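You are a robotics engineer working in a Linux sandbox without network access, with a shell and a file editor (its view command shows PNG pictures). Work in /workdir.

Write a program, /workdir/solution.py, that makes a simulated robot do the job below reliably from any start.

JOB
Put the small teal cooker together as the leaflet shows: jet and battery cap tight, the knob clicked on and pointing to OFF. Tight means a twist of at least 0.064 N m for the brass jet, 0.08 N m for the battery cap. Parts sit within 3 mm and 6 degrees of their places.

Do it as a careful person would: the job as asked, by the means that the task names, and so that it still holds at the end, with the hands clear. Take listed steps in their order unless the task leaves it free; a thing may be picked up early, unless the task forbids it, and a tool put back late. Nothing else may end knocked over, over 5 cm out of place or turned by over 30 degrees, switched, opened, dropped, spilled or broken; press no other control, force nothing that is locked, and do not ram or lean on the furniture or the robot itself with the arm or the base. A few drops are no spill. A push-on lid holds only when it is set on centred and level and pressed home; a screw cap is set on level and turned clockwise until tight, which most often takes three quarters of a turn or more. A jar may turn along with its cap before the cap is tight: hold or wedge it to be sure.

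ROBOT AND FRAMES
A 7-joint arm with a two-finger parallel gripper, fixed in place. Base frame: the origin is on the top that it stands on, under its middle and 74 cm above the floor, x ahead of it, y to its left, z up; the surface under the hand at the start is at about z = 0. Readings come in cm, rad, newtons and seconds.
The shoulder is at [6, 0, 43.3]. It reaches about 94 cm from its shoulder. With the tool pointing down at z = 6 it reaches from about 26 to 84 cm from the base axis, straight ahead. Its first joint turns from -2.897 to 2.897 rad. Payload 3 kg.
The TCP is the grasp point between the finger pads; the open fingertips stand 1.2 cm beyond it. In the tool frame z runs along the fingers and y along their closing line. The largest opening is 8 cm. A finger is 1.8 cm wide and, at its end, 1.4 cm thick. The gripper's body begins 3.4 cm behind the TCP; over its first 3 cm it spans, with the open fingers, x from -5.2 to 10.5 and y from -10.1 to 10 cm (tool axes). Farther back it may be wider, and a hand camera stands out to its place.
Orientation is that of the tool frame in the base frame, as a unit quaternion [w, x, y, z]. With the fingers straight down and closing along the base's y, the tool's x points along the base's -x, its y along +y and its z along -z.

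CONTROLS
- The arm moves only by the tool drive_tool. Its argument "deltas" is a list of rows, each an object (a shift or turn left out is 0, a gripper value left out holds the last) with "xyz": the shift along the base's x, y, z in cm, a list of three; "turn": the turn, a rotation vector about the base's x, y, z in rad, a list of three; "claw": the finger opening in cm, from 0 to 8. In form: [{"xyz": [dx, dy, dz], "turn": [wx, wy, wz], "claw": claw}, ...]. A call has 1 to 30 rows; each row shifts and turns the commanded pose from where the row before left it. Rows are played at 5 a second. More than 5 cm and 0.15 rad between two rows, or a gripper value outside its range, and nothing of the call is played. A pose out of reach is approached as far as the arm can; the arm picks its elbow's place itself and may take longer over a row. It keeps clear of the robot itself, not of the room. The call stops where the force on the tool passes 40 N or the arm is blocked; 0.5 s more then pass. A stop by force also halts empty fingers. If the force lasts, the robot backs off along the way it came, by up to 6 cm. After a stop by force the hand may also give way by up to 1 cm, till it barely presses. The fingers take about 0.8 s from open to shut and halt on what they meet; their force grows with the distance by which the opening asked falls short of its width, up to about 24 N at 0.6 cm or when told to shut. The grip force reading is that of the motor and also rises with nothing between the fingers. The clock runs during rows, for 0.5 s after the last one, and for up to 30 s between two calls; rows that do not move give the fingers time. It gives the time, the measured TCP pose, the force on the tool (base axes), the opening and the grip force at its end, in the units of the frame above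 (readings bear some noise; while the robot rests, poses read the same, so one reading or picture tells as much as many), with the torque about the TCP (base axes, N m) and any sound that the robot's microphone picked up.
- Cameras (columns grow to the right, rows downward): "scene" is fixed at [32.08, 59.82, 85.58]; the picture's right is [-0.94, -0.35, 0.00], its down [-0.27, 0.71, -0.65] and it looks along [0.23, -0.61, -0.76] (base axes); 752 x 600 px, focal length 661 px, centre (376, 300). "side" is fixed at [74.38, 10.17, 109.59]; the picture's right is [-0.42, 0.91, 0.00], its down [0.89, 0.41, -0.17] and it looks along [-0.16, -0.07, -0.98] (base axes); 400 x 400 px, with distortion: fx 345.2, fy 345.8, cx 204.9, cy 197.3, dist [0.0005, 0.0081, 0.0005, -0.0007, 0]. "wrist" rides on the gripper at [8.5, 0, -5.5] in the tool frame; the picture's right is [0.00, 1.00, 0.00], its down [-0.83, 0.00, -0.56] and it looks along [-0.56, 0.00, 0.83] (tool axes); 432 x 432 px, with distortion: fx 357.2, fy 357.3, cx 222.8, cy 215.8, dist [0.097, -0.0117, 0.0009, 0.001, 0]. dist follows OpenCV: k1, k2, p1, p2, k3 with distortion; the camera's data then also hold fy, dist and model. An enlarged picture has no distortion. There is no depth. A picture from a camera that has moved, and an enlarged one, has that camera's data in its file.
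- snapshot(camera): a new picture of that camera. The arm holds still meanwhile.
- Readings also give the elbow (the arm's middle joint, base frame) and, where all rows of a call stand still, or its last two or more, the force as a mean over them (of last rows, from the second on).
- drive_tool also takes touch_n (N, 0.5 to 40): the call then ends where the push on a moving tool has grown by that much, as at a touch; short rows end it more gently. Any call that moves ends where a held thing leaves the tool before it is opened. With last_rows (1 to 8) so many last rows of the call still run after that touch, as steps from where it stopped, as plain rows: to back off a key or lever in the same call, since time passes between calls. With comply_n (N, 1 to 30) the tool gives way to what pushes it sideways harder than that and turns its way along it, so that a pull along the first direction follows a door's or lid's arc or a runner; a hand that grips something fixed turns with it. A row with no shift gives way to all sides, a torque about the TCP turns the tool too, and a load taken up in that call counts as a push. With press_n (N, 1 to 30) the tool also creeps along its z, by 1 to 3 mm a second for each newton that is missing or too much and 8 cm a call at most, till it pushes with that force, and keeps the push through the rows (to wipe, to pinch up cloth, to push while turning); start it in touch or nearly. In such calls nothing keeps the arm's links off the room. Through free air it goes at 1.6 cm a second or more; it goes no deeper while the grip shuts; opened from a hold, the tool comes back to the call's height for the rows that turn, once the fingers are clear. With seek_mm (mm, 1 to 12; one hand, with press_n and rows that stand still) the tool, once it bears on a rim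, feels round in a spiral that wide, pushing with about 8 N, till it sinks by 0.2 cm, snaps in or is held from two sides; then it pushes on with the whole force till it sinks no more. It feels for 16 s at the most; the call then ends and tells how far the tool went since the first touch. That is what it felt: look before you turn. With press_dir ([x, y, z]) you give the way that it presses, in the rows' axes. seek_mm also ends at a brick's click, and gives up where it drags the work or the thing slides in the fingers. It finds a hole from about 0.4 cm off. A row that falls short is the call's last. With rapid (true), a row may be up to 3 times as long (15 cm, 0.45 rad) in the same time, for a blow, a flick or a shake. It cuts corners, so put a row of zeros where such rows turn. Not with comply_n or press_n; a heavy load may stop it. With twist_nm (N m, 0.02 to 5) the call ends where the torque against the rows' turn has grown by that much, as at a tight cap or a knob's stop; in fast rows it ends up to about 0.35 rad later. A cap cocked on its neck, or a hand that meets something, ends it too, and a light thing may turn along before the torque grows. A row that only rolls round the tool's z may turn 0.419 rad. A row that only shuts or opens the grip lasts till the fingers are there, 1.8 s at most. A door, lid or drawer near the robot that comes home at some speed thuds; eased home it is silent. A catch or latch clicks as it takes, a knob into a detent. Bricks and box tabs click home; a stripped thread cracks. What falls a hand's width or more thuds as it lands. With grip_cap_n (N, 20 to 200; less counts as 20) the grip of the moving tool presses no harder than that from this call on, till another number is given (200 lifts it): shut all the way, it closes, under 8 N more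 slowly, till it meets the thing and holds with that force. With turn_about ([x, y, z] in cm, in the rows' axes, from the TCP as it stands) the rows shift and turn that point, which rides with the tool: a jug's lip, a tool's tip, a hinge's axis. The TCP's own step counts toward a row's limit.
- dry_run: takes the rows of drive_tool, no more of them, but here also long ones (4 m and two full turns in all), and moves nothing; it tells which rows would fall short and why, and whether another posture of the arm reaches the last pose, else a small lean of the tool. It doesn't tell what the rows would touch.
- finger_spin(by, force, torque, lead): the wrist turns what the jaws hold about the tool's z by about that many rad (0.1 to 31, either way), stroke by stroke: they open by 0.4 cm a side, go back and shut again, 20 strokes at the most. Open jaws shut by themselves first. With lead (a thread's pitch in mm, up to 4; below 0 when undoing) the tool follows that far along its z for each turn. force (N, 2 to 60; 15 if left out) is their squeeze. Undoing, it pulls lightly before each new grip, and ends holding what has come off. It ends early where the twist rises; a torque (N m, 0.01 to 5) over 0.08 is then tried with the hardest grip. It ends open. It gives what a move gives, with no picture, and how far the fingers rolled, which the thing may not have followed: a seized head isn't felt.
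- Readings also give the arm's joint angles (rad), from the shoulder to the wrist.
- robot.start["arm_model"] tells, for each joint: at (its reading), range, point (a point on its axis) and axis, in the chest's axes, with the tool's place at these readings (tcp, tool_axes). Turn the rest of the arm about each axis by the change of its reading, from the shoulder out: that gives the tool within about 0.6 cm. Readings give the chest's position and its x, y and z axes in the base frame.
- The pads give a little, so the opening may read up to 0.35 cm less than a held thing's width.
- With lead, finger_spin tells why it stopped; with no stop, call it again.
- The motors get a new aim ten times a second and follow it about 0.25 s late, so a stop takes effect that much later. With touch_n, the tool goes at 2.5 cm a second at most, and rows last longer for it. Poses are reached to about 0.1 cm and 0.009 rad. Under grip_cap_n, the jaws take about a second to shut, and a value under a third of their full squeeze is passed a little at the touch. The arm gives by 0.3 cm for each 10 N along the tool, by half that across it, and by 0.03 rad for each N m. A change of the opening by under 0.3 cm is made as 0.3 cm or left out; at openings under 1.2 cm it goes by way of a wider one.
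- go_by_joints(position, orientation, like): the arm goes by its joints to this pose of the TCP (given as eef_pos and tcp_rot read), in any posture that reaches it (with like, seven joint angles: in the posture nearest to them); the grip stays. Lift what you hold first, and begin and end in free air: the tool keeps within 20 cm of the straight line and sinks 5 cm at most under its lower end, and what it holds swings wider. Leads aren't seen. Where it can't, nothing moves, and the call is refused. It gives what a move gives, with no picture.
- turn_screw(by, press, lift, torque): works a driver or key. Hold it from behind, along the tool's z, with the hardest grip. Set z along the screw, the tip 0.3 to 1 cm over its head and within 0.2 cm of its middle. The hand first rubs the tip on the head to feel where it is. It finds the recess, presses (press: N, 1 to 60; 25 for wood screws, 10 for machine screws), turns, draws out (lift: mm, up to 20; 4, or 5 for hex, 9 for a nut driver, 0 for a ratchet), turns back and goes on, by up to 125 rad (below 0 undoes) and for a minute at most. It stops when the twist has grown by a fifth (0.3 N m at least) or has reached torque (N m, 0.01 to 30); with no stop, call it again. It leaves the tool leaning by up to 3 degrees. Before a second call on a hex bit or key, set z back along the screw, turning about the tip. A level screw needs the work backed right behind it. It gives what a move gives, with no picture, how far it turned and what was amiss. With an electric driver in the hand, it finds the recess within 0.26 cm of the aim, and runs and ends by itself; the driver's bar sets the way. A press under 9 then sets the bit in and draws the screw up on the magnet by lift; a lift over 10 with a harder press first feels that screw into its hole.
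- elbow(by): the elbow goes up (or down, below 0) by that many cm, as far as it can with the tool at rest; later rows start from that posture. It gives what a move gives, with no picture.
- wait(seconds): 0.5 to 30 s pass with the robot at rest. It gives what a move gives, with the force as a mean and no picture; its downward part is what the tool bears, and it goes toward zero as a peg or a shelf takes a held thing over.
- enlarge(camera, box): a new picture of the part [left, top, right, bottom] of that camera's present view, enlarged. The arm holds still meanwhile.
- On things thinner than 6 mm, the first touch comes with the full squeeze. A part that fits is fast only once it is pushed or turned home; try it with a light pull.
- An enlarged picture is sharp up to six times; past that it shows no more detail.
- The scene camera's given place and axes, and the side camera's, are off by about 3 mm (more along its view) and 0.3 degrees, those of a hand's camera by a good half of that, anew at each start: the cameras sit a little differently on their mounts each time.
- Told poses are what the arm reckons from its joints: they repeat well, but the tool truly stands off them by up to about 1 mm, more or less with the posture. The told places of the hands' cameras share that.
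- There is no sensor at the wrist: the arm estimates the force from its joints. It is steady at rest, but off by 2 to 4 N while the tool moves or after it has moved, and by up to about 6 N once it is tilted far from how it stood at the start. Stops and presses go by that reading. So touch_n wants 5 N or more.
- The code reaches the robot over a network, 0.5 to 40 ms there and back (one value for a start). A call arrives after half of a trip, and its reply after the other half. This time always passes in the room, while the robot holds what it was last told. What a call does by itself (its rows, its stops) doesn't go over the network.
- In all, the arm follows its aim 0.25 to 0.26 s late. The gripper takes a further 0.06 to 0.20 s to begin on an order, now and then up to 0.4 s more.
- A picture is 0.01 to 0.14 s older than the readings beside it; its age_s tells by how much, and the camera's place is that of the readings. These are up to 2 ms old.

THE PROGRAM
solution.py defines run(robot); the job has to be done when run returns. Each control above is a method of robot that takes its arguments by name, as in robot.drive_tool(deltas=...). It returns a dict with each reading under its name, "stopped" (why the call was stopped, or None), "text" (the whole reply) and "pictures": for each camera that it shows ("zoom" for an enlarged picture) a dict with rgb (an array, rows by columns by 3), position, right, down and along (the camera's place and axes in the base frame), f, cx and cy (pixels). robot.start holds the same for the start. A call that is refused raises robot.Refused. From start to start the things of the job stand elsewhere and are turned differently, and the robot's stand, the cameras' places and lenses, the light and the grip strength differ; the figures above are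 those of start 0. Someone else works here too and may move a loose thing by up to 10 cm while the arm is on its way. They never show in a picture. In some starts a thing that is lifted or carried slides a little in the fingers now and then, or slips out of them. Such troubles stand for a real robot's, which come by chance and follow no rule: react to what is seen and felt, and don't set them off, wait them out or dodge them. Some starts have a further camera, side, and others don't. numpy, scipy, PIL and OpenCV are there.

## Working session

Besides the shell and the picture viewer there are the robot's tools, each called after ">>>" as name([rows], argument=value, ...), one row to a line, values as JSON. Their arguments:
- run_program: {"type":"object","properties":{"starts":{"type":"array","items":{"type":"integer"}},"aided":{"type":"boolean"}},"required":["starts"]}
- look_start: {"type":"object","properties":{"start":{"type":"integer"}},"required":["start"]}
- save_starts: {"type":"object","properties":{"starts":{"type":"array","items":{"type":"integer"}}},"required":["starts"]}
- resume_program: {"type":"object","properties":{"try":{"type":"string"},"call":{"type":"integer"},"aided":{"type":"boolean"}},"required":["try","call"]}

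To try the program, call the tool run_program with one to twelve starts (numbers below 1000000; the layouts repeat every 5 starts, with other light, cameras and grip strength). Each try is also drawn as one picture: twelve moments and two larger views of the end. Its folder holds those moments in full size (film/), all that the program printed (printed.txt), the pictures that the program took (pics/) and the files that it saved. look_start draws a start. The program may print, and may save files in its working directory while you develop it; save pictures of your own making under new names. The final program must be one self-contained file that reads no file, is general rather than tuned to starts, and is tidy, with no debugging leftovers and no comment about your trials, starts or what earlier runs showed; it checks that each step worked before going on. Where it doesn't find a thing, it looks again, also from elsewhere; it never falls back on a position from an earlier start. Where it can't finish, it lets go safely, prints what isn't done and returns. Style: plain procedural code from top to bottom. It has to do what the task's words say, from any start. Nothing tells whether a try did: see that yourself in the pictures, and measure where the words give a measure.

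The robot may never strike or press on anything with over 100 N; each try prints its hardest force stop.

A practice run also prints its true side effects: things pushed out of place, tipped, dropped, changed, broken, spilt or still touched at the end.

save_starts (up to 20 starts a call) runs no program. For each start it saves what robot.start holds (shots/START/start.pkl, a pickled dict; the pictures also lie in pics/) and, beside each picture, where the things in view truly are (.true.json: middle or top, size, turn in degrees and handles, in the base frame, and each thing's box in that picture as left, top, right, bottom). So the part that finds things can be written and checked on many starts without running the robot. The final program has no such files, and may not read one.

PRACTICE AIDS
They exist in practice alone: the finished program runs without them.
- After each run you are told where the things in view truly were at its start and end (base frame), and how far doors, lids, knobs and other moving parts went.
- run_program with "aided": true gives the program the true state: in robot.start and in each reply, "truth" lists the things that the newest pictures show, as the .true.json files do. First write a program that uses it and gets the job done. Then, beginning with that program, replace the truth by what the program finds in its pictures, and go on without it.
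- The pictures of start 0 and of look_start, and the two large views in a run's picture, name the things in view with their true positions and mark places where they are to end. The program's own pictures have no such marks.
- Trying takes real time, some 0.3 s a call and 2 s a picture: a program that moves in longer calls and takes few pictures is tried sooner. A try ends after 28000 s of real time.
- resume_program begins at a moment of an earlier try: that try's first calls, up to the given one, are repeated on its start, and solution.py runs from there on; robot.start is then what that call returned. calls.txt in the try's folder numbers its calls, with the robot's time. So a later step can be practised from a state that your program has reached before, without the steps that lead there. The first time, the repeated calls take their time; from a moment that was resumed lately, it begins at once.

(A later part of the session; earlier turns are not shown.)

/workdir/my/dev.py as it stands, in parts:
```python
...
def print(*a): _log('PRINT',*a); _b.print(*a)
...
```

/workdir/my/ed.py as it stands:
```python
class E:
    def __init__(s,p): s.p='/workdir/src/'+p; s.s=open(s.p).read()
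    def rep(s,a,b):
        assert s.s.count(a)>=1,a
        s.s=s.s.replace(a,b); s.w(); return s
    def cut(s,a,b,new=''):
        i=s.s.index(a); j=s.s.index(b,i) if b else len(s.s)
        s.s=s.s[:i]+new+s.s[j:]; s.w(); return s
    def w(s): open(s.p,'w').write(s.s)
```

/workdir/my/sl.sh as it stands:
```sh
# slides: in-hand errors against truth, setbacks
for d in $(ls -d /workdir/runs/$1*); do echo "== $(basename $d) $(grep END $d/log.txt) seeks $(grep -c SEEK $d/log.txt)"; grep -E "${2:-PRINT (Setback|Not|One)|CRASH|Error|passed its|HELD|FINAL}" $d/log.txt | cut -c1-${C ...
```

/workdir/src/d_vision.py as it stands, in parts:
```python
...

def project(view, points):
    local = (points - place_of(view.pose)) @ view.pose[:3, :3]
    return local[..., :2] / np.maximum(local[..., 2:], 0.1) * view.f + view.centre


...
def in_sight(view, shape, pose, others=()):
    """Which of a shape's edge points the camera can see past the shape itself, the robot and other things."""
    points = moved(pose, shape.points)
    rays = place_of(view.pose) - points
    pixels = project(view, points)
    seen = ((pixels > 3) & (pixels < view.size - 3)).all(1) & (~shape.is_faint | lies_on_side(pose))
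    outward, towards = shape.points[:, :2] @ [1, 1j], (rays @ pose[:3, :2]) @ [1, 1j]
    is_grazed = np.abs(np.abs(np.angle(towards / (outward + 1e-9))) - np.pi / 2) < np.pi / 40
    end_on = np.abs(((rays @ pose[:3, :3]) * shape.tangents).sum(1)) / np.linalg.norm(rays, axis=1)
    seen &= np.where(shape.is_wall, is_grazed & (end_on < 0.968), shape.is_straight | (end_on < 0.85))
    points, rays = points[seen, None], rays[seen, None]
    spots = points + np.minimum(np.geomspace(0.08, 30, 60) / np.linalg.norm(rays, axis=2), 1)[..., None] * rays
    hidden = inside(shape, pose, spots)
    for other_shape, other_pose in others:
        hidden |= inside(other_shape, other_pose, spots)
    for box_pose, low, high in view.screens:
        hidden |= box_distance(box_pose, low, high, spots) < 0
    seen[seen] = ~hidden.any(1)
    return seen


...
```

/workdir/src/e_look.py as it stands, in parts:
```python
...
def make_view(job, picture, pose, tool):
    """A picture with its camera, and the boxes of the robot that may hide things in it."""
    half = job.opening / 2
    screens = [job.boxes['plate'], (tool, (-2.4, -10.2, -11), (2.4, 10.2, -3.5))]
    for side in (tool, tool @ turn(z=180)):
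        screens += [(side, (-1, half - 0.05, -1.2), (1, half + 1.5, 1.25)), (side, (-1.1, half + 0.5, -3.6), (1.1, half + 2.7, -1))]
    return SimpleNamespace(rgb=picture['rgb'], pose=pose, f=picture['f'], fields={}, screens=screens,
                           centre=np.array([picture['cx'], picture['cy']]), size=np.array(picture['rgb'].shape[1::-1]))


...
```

```bash
cd /workdir; C=260 sh my/sl.sh 033 'PRINT (Setback|Not|One)|CRASH|passed its|HELD|STOP.*(force|block)|> (examine|make_room|put_down|find_cooker)'
```

```text
== 033_start15 446 804 END real 1186 cpu 129 seeks 1
0 0 > find_cooker
37 34 > put_down
55 66 . drive_tool 10 touch [48.69 -9.62 6.83] F [-2.0 1.5 2.5] op 1.45 J [0.29 0.64 -0.34 2.40 1.02 0.24 -0.73]  STOP stopped in row 7: the force on the tool changed by as much as was aske
79 194 > put_down
95 216 . drive_tool 14 touch [48.58 -9.57 7.40] F [-1.4 0.9 2.5] op 3.34 J [-0.14 0.58 -0.06 2.34 0.10 0.49 -0.04]  STOP stopped in row 14: the force on the tool changed by as much as was ask
101 220 > put_down
118 246 . drive_tool 7 touch [48.51 -9.62 6.09] F [-0.2 2.4 2.7] op 4.15 J [-0.15 0.68 -0.07 2.16 0.09 0.80 -0.04]  STOP stopped in row 7: the force on the tool changed by as much as was aske
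124 251 > put_down
140 273 . drive_tool 12 touch [48.58 -9.64 7.51] F [-0.6 -0.7 3.0] op 5.43 J [-0.17 0.64 -0.05 2.18 0.06 0.81 -0.02]  STOP stopped in row 11: the force on the tool changed by as much as was ask
141 273 HELD spill dish err [-0.06 -0.12 -0.04] true tilt 0 est tilt 2.5 change [-0.05 -0.14 -0.06]
146 277 > put_down
155 289 PRINT Setback: the burner cup slipped out of the fingers.
156 290 > put_down
161 292 > examine burner cup
184 357 . drive_tool 15 touch [48.51 -9.58 9.20] F [0.5 0.5 3.0] op 5.74 J [-0.15 0.60 -0.07 2.19 0.07 0.85 -0.03]  STOP stopped in row 15: the force on the tool changed by as much as was ask
190 362 > put_down
206 384 . drive_tool 12 touch [48.63 -9.68 10.80] F [-1.1 1.4 2.7] op 5.78 J [-0.14 0.48 -0.07 2.38 0.08 0.55 -0.04]  STOP stopped in row 11: the force on the tool changed by as much as was ask
212 388 > put_down
223 402 PRINT Setback: the burner disc slipped out of the fingers.
224 403 > put_down
228 405 > examine burner disc
243 438 PRINT Setback: the burner disc is not where it was seen.
244 440 > put_down
248 441 > examine burner disc
264 476 PRINT Setback: the burner disc slipped out of the fingers.
265 477 > put_down
269 478 > examine burner disc
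292 524 . drive_tool 12 touch [48.72 -9.63 12.13] F [-1.1 -0.2 3.2] op 5.47 J [-0.29 0.53 0.06 2.20 -0.02 0.91 0.04]  STOP stopped in row 11: the force on the tool changed by as much as was ask
298 528 > put_down
316 555 . drive_tool 30 touch [63.30 -4.63 9.20] F [0.6 2.0 6.0] op 1.3 J [0.03 1.11 0.06 1.25 -0.47 1.62 -0.35]  STOP stopped in row 19: the force on the tool changed by as much as was ask
322 561 > put_down
338 584 . drive_tool 12 touch [63.33 -4.66 9.88] F [-0.9 1.2 2.3] op 2.82 J [-0.11 1.02 0.04 1.35 -0.04 1.48 0.02]  STOP stopped in row 8: the force on the tool changed by as much as was aske
360 694 > put_down
377 720 . drive_tool 14 touch [53.24 5.19 7.74] F [-0.7 0.5 5.3] op 5.1 J [0.60 0.69 -0.43 2.19 0.53 0.64 -0.35]  STOP stopped in row 12: the force on the tool changed by as much as was ask
383 724 > put_down
399 747 . drive_tool 16 touch [53.35 5.20 8.91] F [0.5 1.7 2.3] op 4.09 J [0.63 0.65 -0.43 2.24 0.30 0.56 -0.65]  STOP stopped in row 16: the force on the tool changed by as much as was ask
410 759 . drive_tool 10 touch [53.25 5.18 11.12] F [-0.4 2.2 3.3] op 0.0 J [0.41 0.51 -0.23 2.41 0.45 0.27 -1.03]  STOP stopped in row 10: the force on the tool changed by as much as was ask
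416 763 . drive_tool 1  [53.23 5.19 11.00] F [-0.8 1.7 4.4] op 1.0 J [0.41 0.51 -0.23 2.40 0.45 0.27 -1.03] heard: snap STOP stopped in row 1: the force on the tool passed its limit at 40 N (the 
422 768 > put_down
439 798 . drive_tool 12 touch [52.27 -13.25 12.59] F [-0.3 0.7 -0.8] op 0.58 J [-0.15 0.45 -0.10 2.42 0.17 0.27 -2.78]  STOP stopped in row 11: the force on the tool changed by as much as was ask
445 802 > put_down
== 033_start16 383 658 END real 987 cpu 63 seeks 0
0 0 > find_cooker
40 33 > put_down
56 55 . drive_tool 10 touch [26.49 -40.06 7.11] F [-0.5 2.5 -1.7] op 1.48 J [-1.04 0.60 -0.05 2.30 0.07 0.51 -0.04]  STOP stopped in row 6: the force on the tool changed by as much as was aske
76 175 > put_down
92 196 . drive_tool 15 touch [26.53 -40.02 7.46] F [-0.3 0.5 -1.0] op 3.38 J [-0.78 0.62 -0.28 2.29 0.44 0.55 -0.16]  STOP stopped in row 14: the force on the tool changed by as much as was ask
98 200 > put_down
115 226 . drive_tool 7 touch [26.61 -40.06 6.05] F [0.3 1.6 -1.4] op 4.18 J [-0.77 0.74 -0.30 2.09 0.30 0.86 -0.21]  STOP stopped in row 6: the force on the tool changed by as much as was aske
121 230 > put_down
139 254 . drive_tool 13 touch [26.51 -39.91 7.56] F [-0.8 1.8 -0.8] op 5.46 J [-0.75 0.70 -0.32 2.12 0.30 0.87 -0.20]  STOP stopped in row 11: the force on the tool changed by as much as was ask
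145 258 > put_down
161 281 . drive_tool 15 touch [26.62 -40.04 9.16] F [0.7 1.2 -1.3] op 5.71 J [-0.77 0.65 -0.30 2.14 0.26 0.89 -0.18]  STOP stopped in row 14: the force on the tool changed by as much as was ask
167 285 > put_down
183 306 . drive_tool 12 touch [26.56 -39.99 10.76] F [-0.5 1.3 -0.7] op 5.76 J [-0.75 0.53 -0.30 2.33 0.30 0.60 -0.21]  STOP stopped in row 12: the force on the tool changed by as much as was ask
189 310 > put_down
205 332 . drive_tool 12 touch [26.54 -39.97 12.06] F [0.3 0.1 -1.7] op 5.46 J [-0.72 0.58 -0.36 2.16 0.25 0.94 -0.18]  STOP stopped in row 11: the force on the tool changed by as much as was ask
211 337 > put_down
225 355 PRINT Setback: the battery is not where it was seen.
226 356 > put_down
230 363 > examine battery
256 419 . drive_tool 30 touch [39.95 -47.62 9.32] F [0.1 2.5 -2.3] op 1.31 J [-1.17 1.17 0.29 1.13 -0.15 1.65 -2.93]  STOP stopped in row 25: the force on the tool changed by as much as was ask
262 424 > put_down
278 449 . drive_tool 12 touch [39.95 -47.65 9.41] F [0.0 1.3 -1.3] op 2.82 J [-0.74 1.09 -0.29 1.27 0.23 1.52 -0.14]  STOP stopped in row 11: the force on the tool changed by as much as was ask
298 551 > put_down
314 576 . drive_tool 14 touch [40.63 -33.68 7.80] F [-0.3 2.1 -0.4] op 5.13 J [-0.58 0.73 -0.18 2.00 0.15 0.93 -0.12]  STOP stopped in row 13: the force on the tool changed by as much as was ask
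320 580 > put_down
336 602 . drive_tool 15 touch [40.55 -33.63 8.93] F [-0.1 -0.3 -1.5] op 4.1 J [-0.55 0.59 -0.17 2.29 -0.28 0.44 -0.73]  STOP stopped in row 13: the force on the tool changed by as much as was ask
347 614 . drive_tool 11 touch [40.66 -33.63 11.14] F [-1.4 0.0 0.9] op 0.0 J [-0.72 0.50 -0.04 2.40 0.07 0.24 -0.77]  STOP stopped in row 10: the force on the tool changed by as much as was ask
359 623 > put_down
376 653 . drive_tool 12 touch [26.28 -45.19 12.47] F [0.0 0.6 -3.0] op 0.58 J [-1.29 0.48 0.11 2.37 -0.17 0.30 -2.55]  STOP stopped in row 12: the force on the tool changed by as much as was ask
382 657 > put_down
== 033_start17 378 668 END real 1005 cpu 64 seeks 0
0 0 > find_cooker
37 33 > put_down
55 67 . drive_tool 10 touch [47.81 -9.28 6.87] F [1.4 -1.2 -0.4] op 1.48 J [0.30 0.63 -0.33 2.43 1.05 0.22 -0.75]  STOP stopped in row 7: the force on the tool changed by as much as was aske
79 193 > put_down
95 215 . drive_tool 15 touch [47.77 -9.28 7.38] F [1.1 0.1 -0.3] op 3.37 J [-0.14 0.56 -0.06 2.37 0.10 0.47 -0.04]  STOP stopped in row 15: the force on the tool changed by as much as was ask
101 219 > put_down
118 246 . drive_tool 7 touch [47.68 -9.22 6.08] F [-0.4 1.4 -0.5] op 4.2 J [-0.14 0.67 -0.07 2.19 0.09 0.79 -0.04]  STOP stopped in row 6: the force on the tool changed by as much as was aske
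124 250 > put_down
140 272 . drive_tool 13 touch [47.82 -9.29 7.46] F [-0.1 -0.2 -0.8] op 5.5 J [-0.16 0.63 -0.05 2.20 0.06 0.80 -0.02]  STOP stopped in row 13: the force on the tool changed by as much as was ask
146 277 > put_down
162 300 . drive_tool 16 touch [47.71 -9.26 9.14] F [-0.3 0.9 -0.6] op 5.78 J [-0.17 0.59 -0.04 2.22 0.05 0.83 -0.01]  STOP stopped in row 16: the force on the tool changed by as much as was ask
168 304 > put_down
184 326 . drive_tool 12 touch [47.68 -9.32 10.92] F [0.2 -0.2 0.6] op 5.77 J [-0.17 0.46 -0.04 2.41 0.05 0.54 -0.02]  STOP stopped in row 11: the force on the tool changed by as much as was ask
190 330 > put_down
206 352 . drive_tool 12 touch [47.66 -9.33 11.88] F [0.2 -0.1 0.6] op 5.48 J [-0.16 0.43 -0.05 2.42 0.05 0.55 -0.01]  STOP stopped in row 12: the force on the tool changed by as much as was ask
212 356 > put_down
230 384 . drive_tool 30 touch [62.42 -4.28 9.28] F [-1.3 2.3 -0.7] op 1.34 J [0.05 1.12 -0.01 1.23 -0.32 1.65 -0.30]  STOP stopped in row 19: the force on the tool changed by as much as was ask
236 389 > put_down
252 413 . drive_tool 12 touch [62.41 -4.23 9.54] F [-0.9 1.1 -1.1] op 2.84 J [-0.07 0.99 0.00 1.41 -0.01 1.44 -0.01]  STOP stopped in row 9: the force on the tool changed by as much as was aske
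272 513 > put_down
288 541 . drive_tool 14 touch [52.40 5.49 7.74] F [0.2 0.2 0.7] op 5.14 J [0.05 0.61 0.06 2.25 -0.07 0.55 0.05]  STOP stopped in row 14: the force on the tool changed by as much as was ask
294 545 > put_down
310 568 . drive_tool 15 touch [52.49 5.55 8.84] F [-0.3 0.6 1.7] op 4.13 J [0.07 0.58 0.05 2.27 -0.30 0.55 -0.23]  STOP stopped in row 15: the force on the tool changed by as much as was ask
321 579 . drive_tool 10 touch [52.45 5.54 11.21] F [0.4 -0.6 0.9] op 0.0 J [-0.04 0.48 0.12 2.45 -0.25 0.23 -0.51]  STOP stopped in row 8: the force on the tool changed by as much as was aske
333 588 > put_down
342 602 PRINT Setback: the pot rest slipped out of the fingers.
343 603 > put_down
347 605 > examine pot rest
371 662 . drive_tool 13 touch [51.64 -12.92 12.53] F [1.6 -1.1 -3.5] op 0.59 J [-0.62 0.47 0.27 2.42 -0.42 0.29 -2.35]  STOP stopped in row 13: the force on the tool changed by as much as was ask
377 666 > put_down
== 033_start18 407 698 END real 1117 cpu 77 seeks 2
0 0 > find_cooker
40 34 > put_down
57 58 . drive_tool 10 touch [48.60 -7.67 6.84] F [0.5 1.1 1.3] op 1.46 J [-0.23 0.57 0.02 2.51 -0.13 0.06 0.09]  STOP stopped in row 7: the force on the tool changed by as much as was aske
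77 177 > put_down
88 193 PRINT Setback: the mixing tube slipped out of the fingers.
89 194 > put_down
93 196 > examine mixing tube
116 253 . drive_tool 15 touch [48.57 -7.65 7.43] F [-1.4 1.4 0.4] op 3.36 J [-0.07 0.57 -0.09 2.36 0.12 0.47 -0.09]  STOP stopped in row 13: the force on the tool changed by as much as was ask
122 257 > put_down
139 283 . drive_tool 7 touch [48.71 -7.69 6.11] F [0.2 3.7 0.7] op 4.14 J [-0.08 0.68 -0.09 2.17 0.09 0.79 -0.07]  STOP stopped in row 6: the force on the tool changed by as much as was aske
145 288 > put_down
161 310 . drive_tool 13 touch [48.69 -7.64 7.51] F [0.2 3.7 -1.3] op 5.46 J [-0.03 0.64 -0.13 2.18 0.12 0.81 -0.10]  STOP stopped in row 13: the force on the tool changed by as much as was ask
167 314 > put_down
183 336 . drive_tool 15 touch [48.66 -7.68 9.23] F [-0.8 2.2 1.9] op 5.74 J [-0.07 0.59 -0.10 2.20 0.08 0.84 -0.06]  STOP stopped in row 13: the force on the tool changed by as much as was ask
189 341 > put_down
205 362 . drive_tool 12 touch [48.78 -7.69 10.89] F [-0.9 2.1 0.9] op 5.8 J [-0.07 0.47 -0.09 2.39 0.10 0.54 -0.08]  STOP stopped in row 11: the force on the tool changed by as much as was ask
211 366 > put_down
227 388 . drive_tool 12 touch [48.79 -7.71 11.90] F [-2.1 1.3 0.8] op 5.49 J [-0.08 0.45 -0.09 2.39 0.07 0.57 -0.06]  STOP stopped in row 11: the force on the tool changed by as much as was ask
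233 392 > put_down
251 419 . drive_tool 30 touch [62.82 -1.54 9.25] F [2.0 3.3 0.4] op 1.34 J [0.15 1.08 -0.03 1.32 -0.41 1.56 -0.39]  STOP stopped in row 19: the force on the tool changed by as much as was ask
257 425 > put_down
269 442 PRINT Setback: the battery tube is not where it was seen.
270 443 > put_down
276 455 > find_cooker
299 484 . drive_tool 12 touch [62.84 -1.64 9.98] F [-0.6 3.1 2.0] op 2.83 J [-0.01 0.84 -0.01 1.66 -0.01 1.12 -0.02]  STOP stopped in row 7: the force on the tool changed by as much as was aske
321 586 > put_down
337 612 . drive_tool 14 touch [52.27 7.37 8.46] F [-2.0 1.0 1.0] op 5.1 J [0.08 0.59 0.07 2.25 -0.09 0.57 0.04]  STOP stopped in row 8: the force on the tool changed by as much as was aske
345 619 > put_down
361 642 . drive_tool 15 touch [52.22 7.45 8.95] F [-3.5 0.5 1.6] op 4.2 J [0.11 0.57 0.06 2.28 -0.41 0.53 -0.33]  STOP stopped in row 15: the force on the tool changed by as much as was ask
372 654 . drive_tool 11 touch [52.14 7.40 11.16] F [-2.2 1.3 -0.2] op 0.0 J [-0.01 0.48 0.12 2.45 -0.27 0.22 -0.52]  STOP stopped in row 11: the force on the tool changed by as much as was ask
378 658 . drive_tool 1  [52.12 7.41 11.07] F [0.0 2.8 2.0] op 0.0 J [-0.01 0.48 0.12 2.45 -0.27 0.22 -0.52] heard: snap STOP stopped in row 1: the force on the tool passed its limit at 40 N (the 
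384 663 > put_down
400 692 . drive_tool 11 touch [52.75 -11.02 12.64] F [-2.0 -0.3 -2.1] op 0.59 J [-0.64 0.48 0.33 2.40 -0.52 0.32 -2.31]  STOP stopped in row 10: the force on the tool changed by as much as was ask
406 696 > put_down
== 033_start19 396 696 END real 1064 cpu 84 seeks 0
0 0 > find_cooker
37 32 > put_down
53 54 . drive_tool 10 touch [26.72 -38.98 6.98] F [-0.3 -0.3 2.5] op 1.5 J [-0.99 0.59 -0.07 2.33 0.10 0.48 -0.08]  STOP stopped in row 7: the force on the tool changed by as much as was aske
73 172 > put_down
89 194 . drive_tool 15 touch [26.76 -38.99 7.37] F [-2.0 1.3 2.2] op 3.39 J [-0.75 0.61 -0.28 2.31 0.45 0.54 -0.17]  STOP stopped in row 15: the force on the tool changed by as much as was ask
95 198 > put_down
112 225 . drive_tool 7 touch [26.75 -38.99 6.15] F [-1.1 0.0 0.8] op 4.19 J [-0.74 0.72 -0.31 2.13 0.30 0.84 -0.22]  STOP stopped in row 6: the force on the tool changed by as much as was aske
118 229 > put_down
136 254 . drive_tool 13 touch [26.75 -39.04 7.57] F [-1.3 0.3 1.0] op 5.44 J [-0.74 0.68 -0.31 2.15 0.28 0.85 -0.21]  STOP stopped in row 13: the force on the tool changed by as much as was ask
142 259 > put_down
158 282 . drive_tool 15 touch [26.75 -38.99 9.18] F [0.3 1.3 2.1] op 5.76 J [-0.78 0.63 -0.28 2.17 0.23 0.87 -0.17]  STOP stopped in row 15: the force on the tool changed by as much as was ask
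164 286 > put_down
180 307 . drive_tool 12 touch [26.79 -38.97 10.85] F [-0.8 0.6 1.5] op 5.76 J [-0.75 0.51 -0.29 2.36 0.28 0.57 -0.21]  STOP stopped in row 11: the force on the tool changed by as much as was ask
186 312 > put_down
202 334 . drive_tool 12 touch [26.66 -38.82 11.96] F [-0.5 1.5 -0.4] op 5.47 J [-0.72 0.56 -0.34 2.20 0.23 0.91 -0.18]  STOP stopped in row 12: the force on the tool changed by as much as was ask
208 338 > put_down
226 365 . drive_tool 30 touch [40.39 -46.36 9.20] F [-4.1 0.2 -1.4] op 1.31 J [-0.52 1.17 -0.30 1.26 -0.35 1.58 -0.57]  STOP stopped in row 18: the force on the tool changed by as much as was ask
232 371 > put_down
244 388 PRINT Setback: the battery tube is not where it was seen.
245 390 > put_down
251 401 > find_cooker
274 430 . drive_tool 12 touch [40.55 -46.47 9.53] F [-1.5 1.3 1.0] op 2.85 J [-0.70 0.89 -0.26 1.62 0.22 1.13 -0.15]  STOP stopped in row 9: the force on the tool changed by as much as was aske
294 530 > put_down
310 555 . drive_tool 14 touch [40.82 -32.36 7.76] F [-1.5 0.8 1.0] op 5.12 J [-0.57 0.71 -0.17 2.03 0.14 0.91 -0.12]  STOP stopped in row 14: the force on the tool changed by as much as was ask
316 560 > put_down
321 566 PRINT Setback: the knob is not where it was seen.
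322 567 > put_down
326 570 > examine knob
349 637 . drive_tool 15 touch [40.67 -32.35 8.87] F [-0.2 1.0 1.2] op 4.1 J [-0.58 0.59 -0.17 2.25 0.48 0.58 0.21]  STOP stopped in row 15: the force on the tool changed by as much as was ask
360 651 . drive_tool 11 touch [40.67 -32.39 11.17] F [-0.6 1.5 0.5] op 0.0 J [-0.73 0.48 -0.02 2.43 0.04 0.23 -0.76]  STOP stopped in row 11: the force on the tool changed by as much as was ask
372 660 > put_down
389 690 . drive_tool 12 touch [26.54 -44.27 12.55] F [-1.6 0.4 -2.7] op 0.58 J [-1.29 0.47 0.12 2.40 -0.18 0.29 -2.56]  STOP stopped in row 12: the force on the tool changed by as much as was ask
395 694 > put_down
```

```bash
cd /workdir; for s in 15 16 17 18 19; do grep -E "FIT.*carry_to_cooker \|battery tube" runs/033_start$s/log.txt | cut -c1-150; done; echo; awk '$1>=409 && $1<=418' runs/033_start15/log.txt | cut -c1-110; echo;  awk '$1>=212 && $1<=290' runs/033_start15/log.txt | grep -vE "^[0-9]+ [0-9]+ fit" | cut -c1-135 | grep -E "FIT|PRINT|GRIP|op 5\.[0-9]|left" | head -40
```

```text
312 548 FIT v101 carry_to_cooker |battery tube| s 0.66 [63.25 -4.65 6.21] yaw 135.7 tilt 0.0 d [0.03 0.03 0.01] t 0.1 
334 579 FIT v107 carry_to_cooker |battery tube| s 0.67 [63.27 -4.63 6.16] yaw 135.7 tilt 0.0 d [0.04 0.01 -0.04] t 0.2 
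252 411 FIT v82 carry_to_cooker |battery tube| s 0.62 [39.98 -47.66 6.25] yaw 87.1 tilt 0.0 d [-0.01 -0.04 0.05] t 0.1 
274 443 FIT v88 carry_to_cooker |battery tube| s 0.74 [39.97 -47.61 6.21] yaw 87.1 tilt 0.0 d [0.05 -0.03 0.01] t 0.1 
226 376 FIT v72 carry_to_cooker |battery tube| s 0.70 [62.40 -4.24 6.26] yaw 136.1 tilt 0.0 d [0.05 0.06 0.06] t 0.1 
248 407 FIT v78 carry_to_cooker |battery tube| s 0.71 [62.42 -4.21 6.26] yaw 136.1 tilt 0.0 d [0.04 0.02 0.06] t 0.1 
247 412 FIT v81 carry_to_cooker |battery tube| s 0.69 [62.81 -1.65 6.21] yaw 140.0 tilt 0.0 d [0.04 0.10 0.01] t 0.1 
269 442 FIT v87 carry_to_cooker |battery tube| s 0.02 [62.30 -1.73 6.14] yaw 140.0 tilt 0.0 d [0.38 0.48 -0.06] t 0.1 
295 479 FIT v95 carry_to_cooker |battery tube| s 0.54 [62.84 -1.69 6.26] yaw 140.3 tilt 0.0 d [0.00 0.09 0.06] t 0.2 
222 358 FIT v71 carry_to_cooker |battery tube| s 0.70 [40.43 -46.29 6.26] yaw 88.7 tilt 0.0 d [0.04 -0.02 0.06] t 0.1 
244 388 FIT v77 carry_to_cooker |battery tube| s 0.06 [39.97 -46.17 6.14] yaw 88.7 tilt 0.0 d [0.16 0.44 -0.06] t 0.1 
270 424 FIT v85 carry_to_cooker |battery tube| s 0.56 [40.42 -46.32 6.21] yaw 88.6 tilt 0.0 d [-0.13 -0.03 0.01] t 0.1 

409 756 . drive_tool 3  [53.24 5.13 11.93] F [-0.6 2.3 3.3] op 0.0 J [0.43 0.48 -0.25 2.42 0.44 0.28 -1.02]  
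410 759 . drive_tool 10 touch [53.25 5.18 11.12] F [-0.4 2.2 3.3] op 0.0 J [0.41 0.51 -0.23 2.41 0.45 0.27 -1.
411 759 . drive_tool 1  [53.26 5.18 11.11] F [-1.8 2.0 8.3] op 0.0 J [0.41 0.51 -0.23 2.41 0.45 0.27 -1.03]  
412 760 . drive_tool 1  [53.27 5.18 11.11] F [-2.8 1.7 10.5] op 0.0 J [0.41 0.51 -0.23 2.41 0.45 0.27 -1.03]  
413 761 . drive_tool 1  [53.27 5.18 11.10] F [-4.0 1.7 13.5] op 0.0 J [0.41 0.51 -0.23 2.40 0.45 0.27 -1.03]  
414 762 . drive_tool 1  [53.27 5.18 11.09] F [-5.8 1.3 18.6] op 0.0 J [0.41 0.51 -0.23 2.40 0.45 0.27 -1.03]  
415 762 . drive_tool 1  [53.28 5.17 11.08] F [-6.7 1.4 21.3] op 0.0 J [0.41 0.51 -0.23 2.40 0.45 0.27 -1.03]  
416 763 . drive_tool 1  [53.23 5.19 11.00] F [-0.8 1.7 4.4] op 1.0 J [0.41 0.51 -0.23 2.40 0.45 0.27 -1.03] he
417 764 . drive_tool 3  [53.21 5.20 12.40] F [0.3 1.0 0.8] op 0.0 J [0.43 0.47 -0.26 2.42 0.42 0.29 -1.01]  
418 766 . drive_tool 2  [53.20 5.19 12.39] F [0.4 1.1 0.7] op 5.05 J [0.43 0.47 -0.26 2.42 0.42 0.29 -1.01]  

212 388 FIT v71 inspect |flame ring| s 0.64 [48.57 -9.67 8.76] yaw -44.3 tilt 0.1 d [0.05 -0.04 0.06] t 0.3 TRUE err [-0.03 0.03 0.06] 
212 388 PRINT The flame ring is in place.
215 392 GRIP burner disc yaw -140 lean 15
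216 392 FIT v72 reach_for |burner disc| s 0.67 [34.98 25.99 1.00] yaw 0.0 tilt 0.0 d [-0.08 0.11 -0.00] t 0.1 TRUE err [-0.02 0.09 -0.0
219 396 FIT v73 reach_for |burner disc| s 0.52 [34.95 25.95 1.00] yaw 0.0 tilt 0.0 d [-0.03 -0.04 -0.00] t 0.1 TRUE err [-0.05 0.05 -0.
220 398 . drive_tool 2  [34.98 25.96 3.07] F [-0.6 0.6 2.7] op 5.44 J [0.54 0.67 0.12 2.43 -0.28 0.32 0.23]  
221 399 . drive_tool 4  [34.98 25.94 7.62] F [-0.1 1.9 -0.1] op 5.44 J [0.49 0.52 0.18 2.50 -0.25 0.41 0.21]  
223 402 PRINT Setback: the burner disc slipped out of the fingers.
228 405 FIT v75 closeup |burner disc| s 0.78 [36.59 23.10 0.99] yaw 0.0 tilt 0.0 d [-0.02 0.01 -0.01] t 0.1 TRUE err [-0.01 -0.00 -0.01
238 433 GRIP burner disc yaw -140 lean 15
239 433 FIT v79 reach_for |burner disc| s 0.64 [36.56 23.14 0.95] yaw -110.3 tilt 0.0 d [-0.02 -0.00 0.00] t 0.1 TRUE err [-0.04 0.04 -
242 437 FIT v80 reach_for |burner disc| s 0.03 [36.11 23.32 0.95] yaw -110.3 tilt 0.0 d [-0.01 -0.49 -0.00] t 0.1 TRUE err [-0.89 9.32 
243 438 PRINT Setback: the burner disc is not where it was seen.
248 441 FIT v82 closeup |burner disc| s 0.68 [36.98 14.03 1.00] yaw -0.0 tilt 0.0 d [0.01 -0.02 0.00] t 0.1 TRUE err [-0.02 0.03 0.00] 
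258 468 GRIP burner disc yaw -157 lean 28
259 468 FIT v86 reach_for |burner disc| s 0.77 [37.02 14.07 0.97] yaw -67.5 tilt 0.0 d [-0.01 0.00 -0.00] t 0.1 TRUE err [0.02 0.07 -0.
262 472 FIT v87 reach_for |burner disc| s 0.54 [37.00 14.06 0.97] yaw -67.5 tilt 0.0 d [-0.00 -0.02 -0.00] t 0.1 TRUE err [0.00 0.06 -0
263 474 . drive_tool 2  [37.06 14.06 3.15] F [-0.5 1.8 4.2] op 5.47 J [0.20 0.66 0.16 2.43 -0.22 0.56 0.18]  
264 476 PRINT Setback: the burner disc slipped out of the fingers.
269 478 FIT v89 closeup |burner disc| s 0.80 [37.42 13.67 0.99] yaw 0.0 tilt 0.0 d [-0.00 -0.01 -0.01] t 0.1 TRUE err [0.02 -0.03 -0.01
279 507 GRIP burner disc yaw -167 lean 28
280 507 FIT v93 reach_for |burner disc| s 0.78 [37.41 13.71 0.98] yaw -67.6 tilt 0.0 d [-0.00 0.02 -0.00] t 0.1 TRUE err [0.01 0.01 -0.
283 511 FIT v94 reach_for |burner disc| s 0.54 [37.42 13.71 0.98] yaw -67.6 tilt 0.0 d [0.00 0.00 -0.00] t 0.1 TRUE err [0.02 0.01 -0.0
284 513 . drive_tool 2  [37.43 13.70 3.21] F [-0.6 -0.6 3.9] op 5.47 J [0.09 0.67 0.23 2.43 -0.20 0.55 0.28]  
285 514 . drive_tool 4  [37.44 13.72 7.71] F [-0.3 1.6 -0.6] op 5.47 J [0.05 0.53 0.28 2.49 -0.15 0.63 0.25]  
287 518 . drive_tool 15  [54.49 -11.13 13.64] F [-0.3 1.0 1.4] op 5.47 J [-0.29 0.60 0.06 2.00 -0.03 1.03 0.04]  
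288 518 FIT v95 carry_to_cooker |flame ring| s 0.70 [48.56 -9.62 8.71] yaw -44.3 tilt 0.1 d [-0.06 0.01 -0.02] t 0.1 TRUE err [-0.04 0.
289 518 FIT v96 measure_grip |burner disc| s 0.67 [54.45 -11.12 11.24] yaw -94.2 tilt 0.5 d [-0.01 -0.03 -0.18] t 0.1 TRUE err [0.05 0.
290 520 . drive_tool 5  [48.61 -9.66 13.61] F [-0.1 0.4 0.9] op 5.47 J [-0.29 0.49 0.06 2.22 -0.02 0.93 0.04]  
```

```bash
cd /workdir; awk '$1>=211 && $1<=248' runs/033_start16/log.txt | grep -vE "^[0-9]+ [0-9]+ fit" | sed -E 's/J \[[^]]*\]//' | cut -c1-165 | head -40; cat my/sf.py
```

```text
211 337 FIT v70 inspect |burner disc| s 0.78 [26.61 -40.08 9.66] yaw -52.9 tilt 0.5 d [0.08 -0.03 -0.14] t 0.2 TRUE err [0.01 -0.08 -0.14] tilt 0 yaw 38.0
211 337 PRINT The burner disc is in place.
211 337 > fit_part battery
211 337 > put_down
211 337 > fetch battery
211 337 > pick_up battery
212 338 . drive_tool 2  [25.95 -38.60 19.43] F [0.1 0.9 -0.9] op 2.55   
212 338 > hover_over battery
214 346 . drive_tool 30  [24.53 -7.56 9.40] F [-0.5 0.9 -0.9] op 2.55   
215 347 . drive_tool 6  [21.25 -3.88 9.12] F [-0.4 1.5 -3.2] op 2.55   
215 347 GRIP battery yaw -10 lean 45
216 347 FIT v71 reach_for |battery| s 0.64 [16.82 -3.08 1.00] yaw 0.0 tilt 0.0 d [-0.27 0.03 -0.00] t 0.1 TRUE err [-0.18 0.12 -0.00] tilt 0 yaw 90.0
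217 349 . drive_tool 6 touch [19.09 -3.48 7.11] F [-0.4 1.2 -1.9] op 2.55   
218 351 . drive_tool 9 touch [16.80 -3.09 4.77] F [-1.4 1.3 -2.0] op 2.55   
219 351 FIT v72 reach_for |battery| s 0.75 [16.51 -3.23 1.00] yaw 0.0 tilt 0.0 d [-0.31 -0.16 0.00] t 0.1 TRUE err [-0.49 -0.03 -0.00] tilt 0 yaw 90.0
220 352 . drive_tool 1 touch [16.49 -3.23 4.75] F [-0.7 1.0 -1.8] op 2.55   
221 352 FIT v73 reach_for |battery| s 0.60 [16.74 -2.94 1.00] yaw 0.0 tilt 0.0 d [0.23 0.30 0.00] t 0.1 TRUE err [-0.26 0.26 -0.00] tilt 0 yaw 90.0
222 353 . drive_tool 1 touch [16.72 -2.91 4.75] F [-1.0 1.4 -2.1] op 2.55   
223 353 FIT v74 reach_for |battery| s 0.00 [16.74 -2.94 1.00] yaw 0.0 tilt 0.0 d [0.00 0.00 0.00] t 0.0 TRUE err [-0.26 0.26 -0.00] tilt 0 yaw 90.0
224 354 . drive_tool 3  [18.42 -3.26 5.26] F [-1.6 0.4 -2.0] op 2.55   
225 355 . drive_tool 4  [20.88 -3.66 9.06] F [-1.6 0.9 -2.4] op 2.55   
225 355 PRINT Setback: the battery is not where it was seen.
226 356 . drive_tool 3  [20.95 -3.65 9.08] F [-1.2 0.7 -2.1] op 2.55   
226 356 > fit_part battery
226 356 > put_down
226 356 > search
228 363 . drive_tool 29  [25.07 -5.19 20.16] F [-1.0 1.8 -2.6] op 2.55   
230 363 FIT v76 closeup |battery| s 0.61 [17.03 -3.14 1.00] yaw -0.0 tilt 0.0 d [-0.04 -0.01 0.00] t 0.1 TRUE err [0.03 0.06 0.00] tilt 0 yaw 90.0
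230 363 > examine battery
233 371 . drive_tool 7  [22.60 -1.69 10.71] F [-1.3 0.3 -1.8] op 2.55   
236 374 . drive_tool 11  [21.11 -7.33 10.69] F [-0.4 1.6 -2.1] op 2.55   
237 374 > fetch battery
237 374 > pick_up battery
238 388 . drive_tool 2  [21.11 -7.33 10.69] F [-0.5 1.8 -2.1] op 2.55   
238 388 > hover_over battery
240 395 . drive_tool 30  [21.08 -4.39 9.26] F [-1.1 1.5 -2.5] op 2.55   
241 396 . drive_tool 2  [21.04 -4.29 9.14] F [-1.7 2.3 -2.9] op 2.55   
241 396 GRIP battery yaw -16 lean 45
242 396 FIT v80 reach_for |battery| s 0.63 [16.96 -3.07 1.05] yaw 4.6 tilt 0.0 d [-0.03 0.09 0.00] t 0.1 TRUE err [-0.04 0.13 0.05] tilt 0 yaw 90.0
243 398 . drive_tool 6 touch [19.16 -3.68 7.21] F [-0.9 1.3 -2.1] op 2.55   
exec(open('/workdir/my/vt.py').read())
ims=[]; N=int(sys.argv[1])
for a in sys.argv[2:]:
    run,ns=a.split(':'); F=fits(run)
    for n in map(int,ns.split(',')):
        v=getview(run,n); fs=[f for f in F if f[0]==n and f[1][0]!='-']; sc=1320/N/432
        if fs:
            f=fs[-1]; job=SimpleNamespace(things=v.d['things'])
            ims.append(draw(v,f[2],f[6],neighbours(job,f[2],f[6]),scale=sc,txt='v%d %s %.2f'%(n,f[1],f[7])))
        else: ims.append(cv2.putText(cv2.resize(v.rgb,(1320//N,1320//N),interpolation=cv2.INTER_AREA),'v%d'%n,(3,14),0,.5,(255,255,0),1))
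save('/workdir/my/m.png',grid(ims,N))
```

```bash
cd /workdir; export OMP_NUM_THREADS=1; python3 my/sf.py 4 033_start18:87,95 033_start19:77 033_start17:78 033_start16:71,72,73,81
```

```text
(no output)
```

View /workdir/my/m.png

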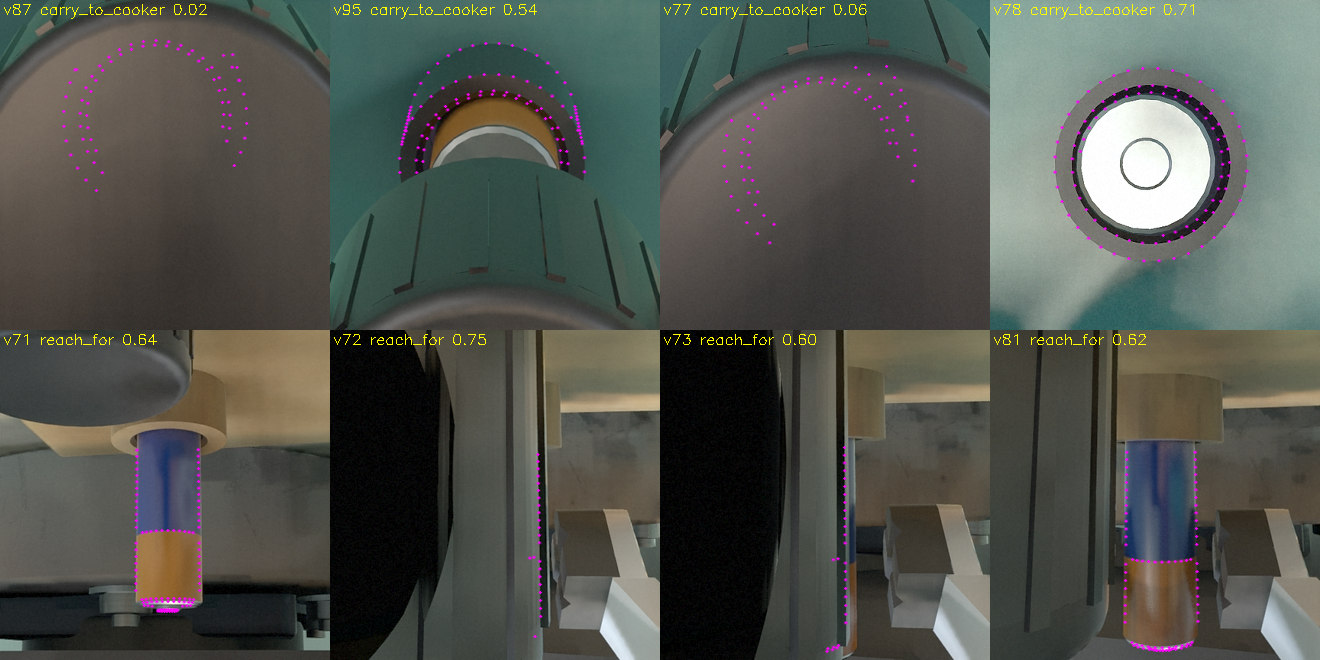

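```bash
cd /workdir/my; cat > e.py <<'EOF'
from ed import E
d=E('d_vision.py')
d.rep("np.minimum(np.geomspace(0.08, 30, 60) / np.linalg.norm(rays, axis=2), 1)","np.minimum(RAY_STEPS / np.linalg.norm(rays, axis=2), 1)")
d.rep("def project(view, points):","RAY_STEPS = np.r_[np.geomspace(0.08, 3, 36), np.arange(3.3, 10, 0.3), np.geomspace(10, 30, 12)]\n\n\ndef project(view, points):")
g=E('e_look.py')
g.rep("""    half = job.opening / 2
    screens = [job.boxes['plate'], (tool,""","""    half, (plate, low, high) = job.opening / 2, job.boxes['plate']
    screens = [(plate, np.subtract(low, 0.4), np.add(high, 0.4)), (tool,""")
EOF
python3 e.py; cd ..; grep -n finger_spin runs/033_start17/calls.txt | cut -c1-200; grep finger_spin runs/033_start17/log.txt | sed -E 's/J \[[^]]*\]//' | cut -c1-250
cat > solution.py <<'EOF'
import numpy as np
def run(robot):
    r=robot.drive_tool(deltas=[{'claw':0},{},{}]); t0=r['ft_torque'][2]; out=[]
    a=0
    for step in [-0.006]*12+[0.006]*30:
        r=robot.drive_tool(deltas=[{'turn':[0,0,step]},{},{}]); a+=step
        w,x,y,z=r['tcp_rot']
        out.append('%.3f:%.3f'%(a,r['ft_torque'][2]-t0))
        if abs(r['ft_torque'][2]-t0)>0.2: break
    print(r['opening'],' '.join(out))
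EOF
```

```text
73:73 146.7 s finger_spin
74:74 189.2 s finger_spin
266:266 488.2 s finger_spin
267:267 509.5 s finger_spin
73 147 . finger_spin 0  [47.80 -9.32 6.52] F [2.1 -1.3 0.1] op 2.5  fingers rolled: 18.326 strokes: 7 
74 189 . finger_spin 0  [47.84 -9.28 6.42] F [1.0 -1.7 0.9] op 2.5  fingers rolled: 6.789 strokes: 5 STOP the twist at the wrist rose to the torque asked for
266 488 . finger_spin 0  [62.48 -4.22 8.62] F [-0.1 -1.0 0.9] op 4.45  fingers rolled: 18.151 strokes: 7 
267 510 . finger_spin 0  [62.52 -4.24 8.57] F [0.6 -1.1 0.5] op 4.45  fingers rolled: 0.384 strokes: 2 STOP the twist at the wrist rose to the torque asked for
```

```bash
cd /workdir; cat > solution.py <<'EOF'
import numpy as np
def run(robot):
    r=robot.drive_tool(deltas=[{'claw':0},{},{}]); t0=r['ft_torque'][2]; out=[]
    a=0
    for step in [0.004]*10+[0.02]*14:
        r=robot.drive_tool(deltas=[{'turn':[0,0,step]},{},{}]); a+=step
        out.append('%.3f:%.3f'%(a,r['ft_torque'][2]-t0))
    print(r['opening'],' '.join(out))
EOF
```

```text
(no output)
```

>>> resume_program(try="033_start17", call=74)

```text
start 17: the program ran to its end; ended at 218 s after 25 calls; force stops 0; side effects: sv jet is still touched; picture: runs/034_start17/film.png
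truly, at the start (base frame, cm): small teal cooker middle [49.1, -7.9, 4.2], turned 136.0 degrees; mixing tube middle [39.8, 11.4, 3.1], turned 139.0 degrees; copper air collar middle [33.5, 16.7, 1.7], turned 139.0 degrees; spill dish middle [27.6, 5.1, 1.8], turned 139.0 degrees; burner cup middle [26.0, 21.9, 2.1], turned 139.0 degrees; brass flame ring middle [41.9, 19.7, 1.9], turned 139.0 degrees; black burner disc middle [34.7, 25.7, 1.7], turned 139.0 degrees; black pot rest middle [66.0, -30.8, 4.3], turned 136.0 degrees; spark battery middle [15.3, 10.5, 3.5], turned 139.0 degrees; chrome dial ring middle [83.3, -24.7, 1.5], turned 136.0 degrees; brass jet middle [71.2, -12.9, 1.9], turned 136.0 degrees; battery cap middle [19.8, 15.6, 2.4], turned 139.0 degrees; pointer knob middle [77.1, -18.7, 2.3], turned 136.0 degrees; cooker parts board middle [29.9, 13.7, 1.1], turned 139.0 degrees
truly, at the end (base frame, cm): small teal cooker middle [49.1, -7.9, 4.2], turned 136.0 degrees; mixing tube middle [39.8, 11.4, 3.1], turned 139.0 degrees; copper air collar middle [33.5, 16.7, 1.7], turned 139.0 degrees; spill dish middle [27.6, 5.1, 1.8], turned 139.0 degrees; burner cup middle [26.0, 21.9, 2.1], turned 139.0 degrees; brass flame ring middle [41.9, 19.7, 1.9], turned 139.0 degrees; black burner disc middle [34.7, 25.7, 1.7], turned 139.0 degrees; black pot rest middle [66.0, -30.8, 4.3], turned 136.0 degrees; spark battery middle [15.3, 10.5, 3.5], turned 139.0 degrees; chrome dial ring middle [83.3, -24.7, 1.5], turned 136.0 degrees; brass jet middle [47.8, -9.2, 5.9], turned -31.0 degrees; battery cap middle [19.8, 15.6, 2.4], turned 139.0 degrees; pointer knob middle [77.1, -18.7, 2.3], turned 136.0 degrees; cooker leaflet middle [29.2, -30.4,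 13.3], turned 136.0 degrees; cooker parts board middle [69.8, -26.9, 0.5], turned 136.0 degrees; cooker parts board middle [29.9, 13.7, 1.1], turned 139.0 degrees
1.48 0.004:-0.060 0.008:-0.070 0.012:-0.110 0.016:-0.090 0.020:-0.080 0.024:-0.070 0.028:-0.060 0.032:-0.030 0.036:-0.060 0.040:-0.060 0.060:-0.130 0.080:-0.150 0.100:-0.110 0.120:-0.060 0.140:0.100 0.160:0.010 0.180:0.070 0.200:0.160 0.220:0.110 0.240:0.110 0.260:0.090 0.280:0.090 0.300:0.060 0.320:0.040
```

>>> resume_program(try="033_start17", call=267)

```text
start 17: the program ran to its end; ended at 537 s after 25 calls; force stops 0; side effects: sv hood is still touched; picture: runs/035_start17/film.png
truly, at the start (base frame, cm): small teal cooker middle [49.1, -7.9, 4.2], turned 136.0 degrees; mixing tube middle [39.8, 11.4, 3.1], turned 139.0 degrees; copper air collar middle [33.5, 16.7, 1.7], turned 139.0 degrees; spill dish middle [27.6, 5.1, 1.8], turned 139.0 degrees; burner cup middle [26.0, 21.9, 2.1], turned 139.0 degrees; brass flame ring middle [41.9, 19.7, 1.9], turned 139.0 degrees; black burner disc middle [34.7, 25.7, 1.7], turned 139.0 degrees; black pot rest middle [66.0, -30.8, 4.3], turned 136.0 degrees; spark battery middle [15.3, 10.5, 3.5], turned 139.0 degrees; chrome dial ring middle [83.3, -24.7, 1.5], turned 136.0 degrees; brass jet middle [71.2, -12.9, 1.9], turned 136.0 degrees; battery cap middle [19.8, 15.6, 2.4], turned 139.0 degrees; pointer knob middle [77.1, -18.7, 2.3], turned 136.0 degrees; cooker parts board middle [29.9, 13.7, 1.1], turned 139.0 degrees
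truly, at the end (base frame, cm): small teal cooker middle [49.1, -7.8, 4.2], turned 136.0 degrees; mixing tube middle [47.7, -9.1, 6.1], turned 136.0 degrees; copper air collar middle [47.7, -9.1, 5.1], turned 95.0 degrees; spill dish middle [47.8, -9.2, 6.3], turned 145.0 degrees; burner cup middle [47.7, -9.2, 8.3], turned 75.0 degrees; brass flame ring middle [47.7, -9.2, 9.6], turned 95.0 degrees; black burner disc middle [47.7, -9.2, 10.5], turned 85.0 degrees; black pot rest middle [66.0, -30.8, 4.3], turned 136.0 degrees; spark battery middle [62.4, -4.1, 6.5], turned 165.0 degrees; chrome dial ring middle [83.3, -24.7, 1.5], turned 136.0 degrees; battery cap middle [62.4, -4.1, 8.0], turned 125.0 degrees; pointer knob middle [77.1, -18.7, 2.3], turned 136.0 degrees; cooker parts board middle [69.8, -26.9, 0.5], turned 136.0 degrees; cooker parts board middle [29.9, 13.7, 1.1], turned 139.0 degrees; cooker leaflet middle [29.2, -30.4, 13.3], turned 136.0 degrees
2.83 0.004:0.000 0.008:-0.110 0.012:-0.120 0.016:-0.130 0.020:-0.130 0.024:-0.110 0.028:-0.130 0.032:-0.130 0.036:-0.150 0.040:-0.130 0.060:-0.140 0.080:-0.110 0.100:-0.140 0.120:-0.090 0.140:-0.110 0.160:0.000 0.180:-0.020 0.200:0.010 0.220:0.100 0.240:0.140 0.260:0.100 0.280:0.100 0.300:0.030 0.320:0.050
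```

```bash
cd /workdir; cat > solution.py <<'EOF'
import numpy as np
def run(robot):
    name='brass jet' if robot.start['eef_pos'][2]<7.5 else 'battery cap'
    def yaw():
        r=robot.snapshot(camera='wrist'); t=[t for t in r['truth'] if t['name']==name]
        return (t[0]['yaw'],{k:v for k,v in t[0].items() if k not in ('name','yaw','box','size')}) if t else None
    print(yaw()); first=True
    for tq in (0.1,0.1,0.13,0.13,0.16,0.2,0.25,0.3,0.4,0.5):
        r=robot.finger_spin(by=2,force=15,torque=tq,lead=1 if name=='brass jet' else 2)
        if first: print(r['text'][-420:]); first=False
        ex=' '.join(l for l in r['text'].split('\n') if l.startswith(('heard','fingers rolled','strokes')))
        print(tq,yaw()[0],ex,str(r['stopped'])[:60])
EOF
```

```text
(no output)
```

>>> resume_program(try="033_start17", call=74, aided=true)

```text
start 17: the program ran to its end; ended at 343 s after 21 calls; force stops 0; side effects: none; picture: runs/036_start17/film.png
truly, at the start (base frame, cm): small teal cooker middle [49.1, -7.9, 4.2], turned 136.0 degrees; mixing tube middle [39.8, 11.4, 3.1], turned 139.0 degrees; copper air collar middle [33.5, 16.7, 1.7], turned 139.0 degrees; spill dish middle [27.6, 5.1, 1.8], turned 139.0 degrees; burner cup middle [26.0, 21.9, 2.1], turned 139.0 degrees; brass flame ring middle [41.9, 19.7, 1.9], turned 139.0 degrees; black burner disc middle [34.7, 25.7, 1.7], turned 139.0 degrees; black pot rest middle [66.0, -30.8, 4.3], turned 136.0 degrees; spark battery middle [15.3, 10.5, 3.5], turned 139.0 degrees; chrome dial ring middle [83.3, -24.7, 1.5], turned 136.0 degrees; brass jet middle [71.2, -12.9, 1.9], turned 136.0 degrees; battery cap middle [19.8, 15.6, 2.4], turned 139.0 degrees; pointer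 knob middle [77.1, -18.7, 2.3], turned 136.0 degrees; cooker parts board middle [29.9, 13.7, 1.1], turned 139.0 degrees
truly, at the end (base frame, cm): small teal cooker middle [49.1, -7.9, 4.2], turned 136.0 degrees; mixing tube middle [39.8, 11.4, 3.1], turned 139.0 degrees; copper air collar middle [33.5, 16.7, 1.7], turned 139.0 degrees; spill dish middle [27.6, 5.1, 1.8], turned 139.0 degrees; burner cup middle [26.0, 21.9, 2.1], turned 139.0 degrees; brass flame ring middle [41.9, 19.7, 1.9], turned 139.0 degrees; black burner disc middle [34.7, 25.7, 1.7], turned 139.0 degrees; black pot rest middle [66.0, -30.8, 4.3], turned 136.0 degrees; spark battery middle [15.3, 10.5, 3.5], turned 139.0 degrees; chrome dial ring middle [83.3, -24.7, 1.5], turned 136.0 degrees; brass jet middle [47.8, -9.2, 5.9], turned -45.0 degrees; battery cap middle [19.8, 15.6, 2.4], turned 139.0 degrees; pointer knob middle [77.1, -18.7, 2.3], turned 136.0 degrees; cooker leaflet middle [29.2, -30.4, 13.3], turned 136.0 degrees; cooker parts board middle [69.8, -26.9, 0.5], turned 136.0 degrees; cooker parts board middle [29.9, 13.7, 1.1], turned 139.0 degrees
(-45.0, {'centre': [47.8, -9.2, 5.9], 'tilt': 0, 'foot_top_z': [5.0, 6.7]})
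, 0.0]
contact_force: [-0.1, -1.0, 0.4]
mean force: [-0.03, -0.89, 0.57]
ft_torque: [0.14, -0.18, -0.21]
opening: 2.5
grip_force: 0.0
joint angles: [-0.279, 0.585, 0.019, 2.519, -0.192, 0.03, -0.642]
elbow: [29.38, -6.5, 65.09]
chest position: [0.02, 0.0, 43.31]
chest axes: [[1.0, 0.0, 0.0], [0.0, 1.0, 0.0], [0.0, 0.0, 1.0]]
fingers rolled: 0.035
strokes: 2
stopped: the twist at the wrist rose to the torque asked for
0.1 -45.0 fingers rolled: 0.035 strokes: 2 the twist at the wrist rose to the torque asked for
0.1 -45.0 fingers rolled: 0.035 strokes: 2 the twist at the wrist rose to the torque asked for
0.13 -45.0 fingers rolled: 0.035 strokes: 2 the twist at the wrist rose to the torque asked for
0.13 -45.0 fingers rolled: 0.035 strokes: 2 the twist at the wrist rose to the torque asked for
0.16 -45.0 fingers rolled: 2.007 strokes: 2 None
0.2 -45.0 fingers rolled: 2.007 strokes: 2 None
0.25 -45.0 fingers rolled: 2.007 strokes: 2 None
0.3 -45.0 fingers rolled: 2.007 strokes: 3 None
0.4 -45.0 fingers rolled: 2.007 strokes: 3 None
0.5 -45.0 fingers rolled: 2.007 strokes: 3 None
```

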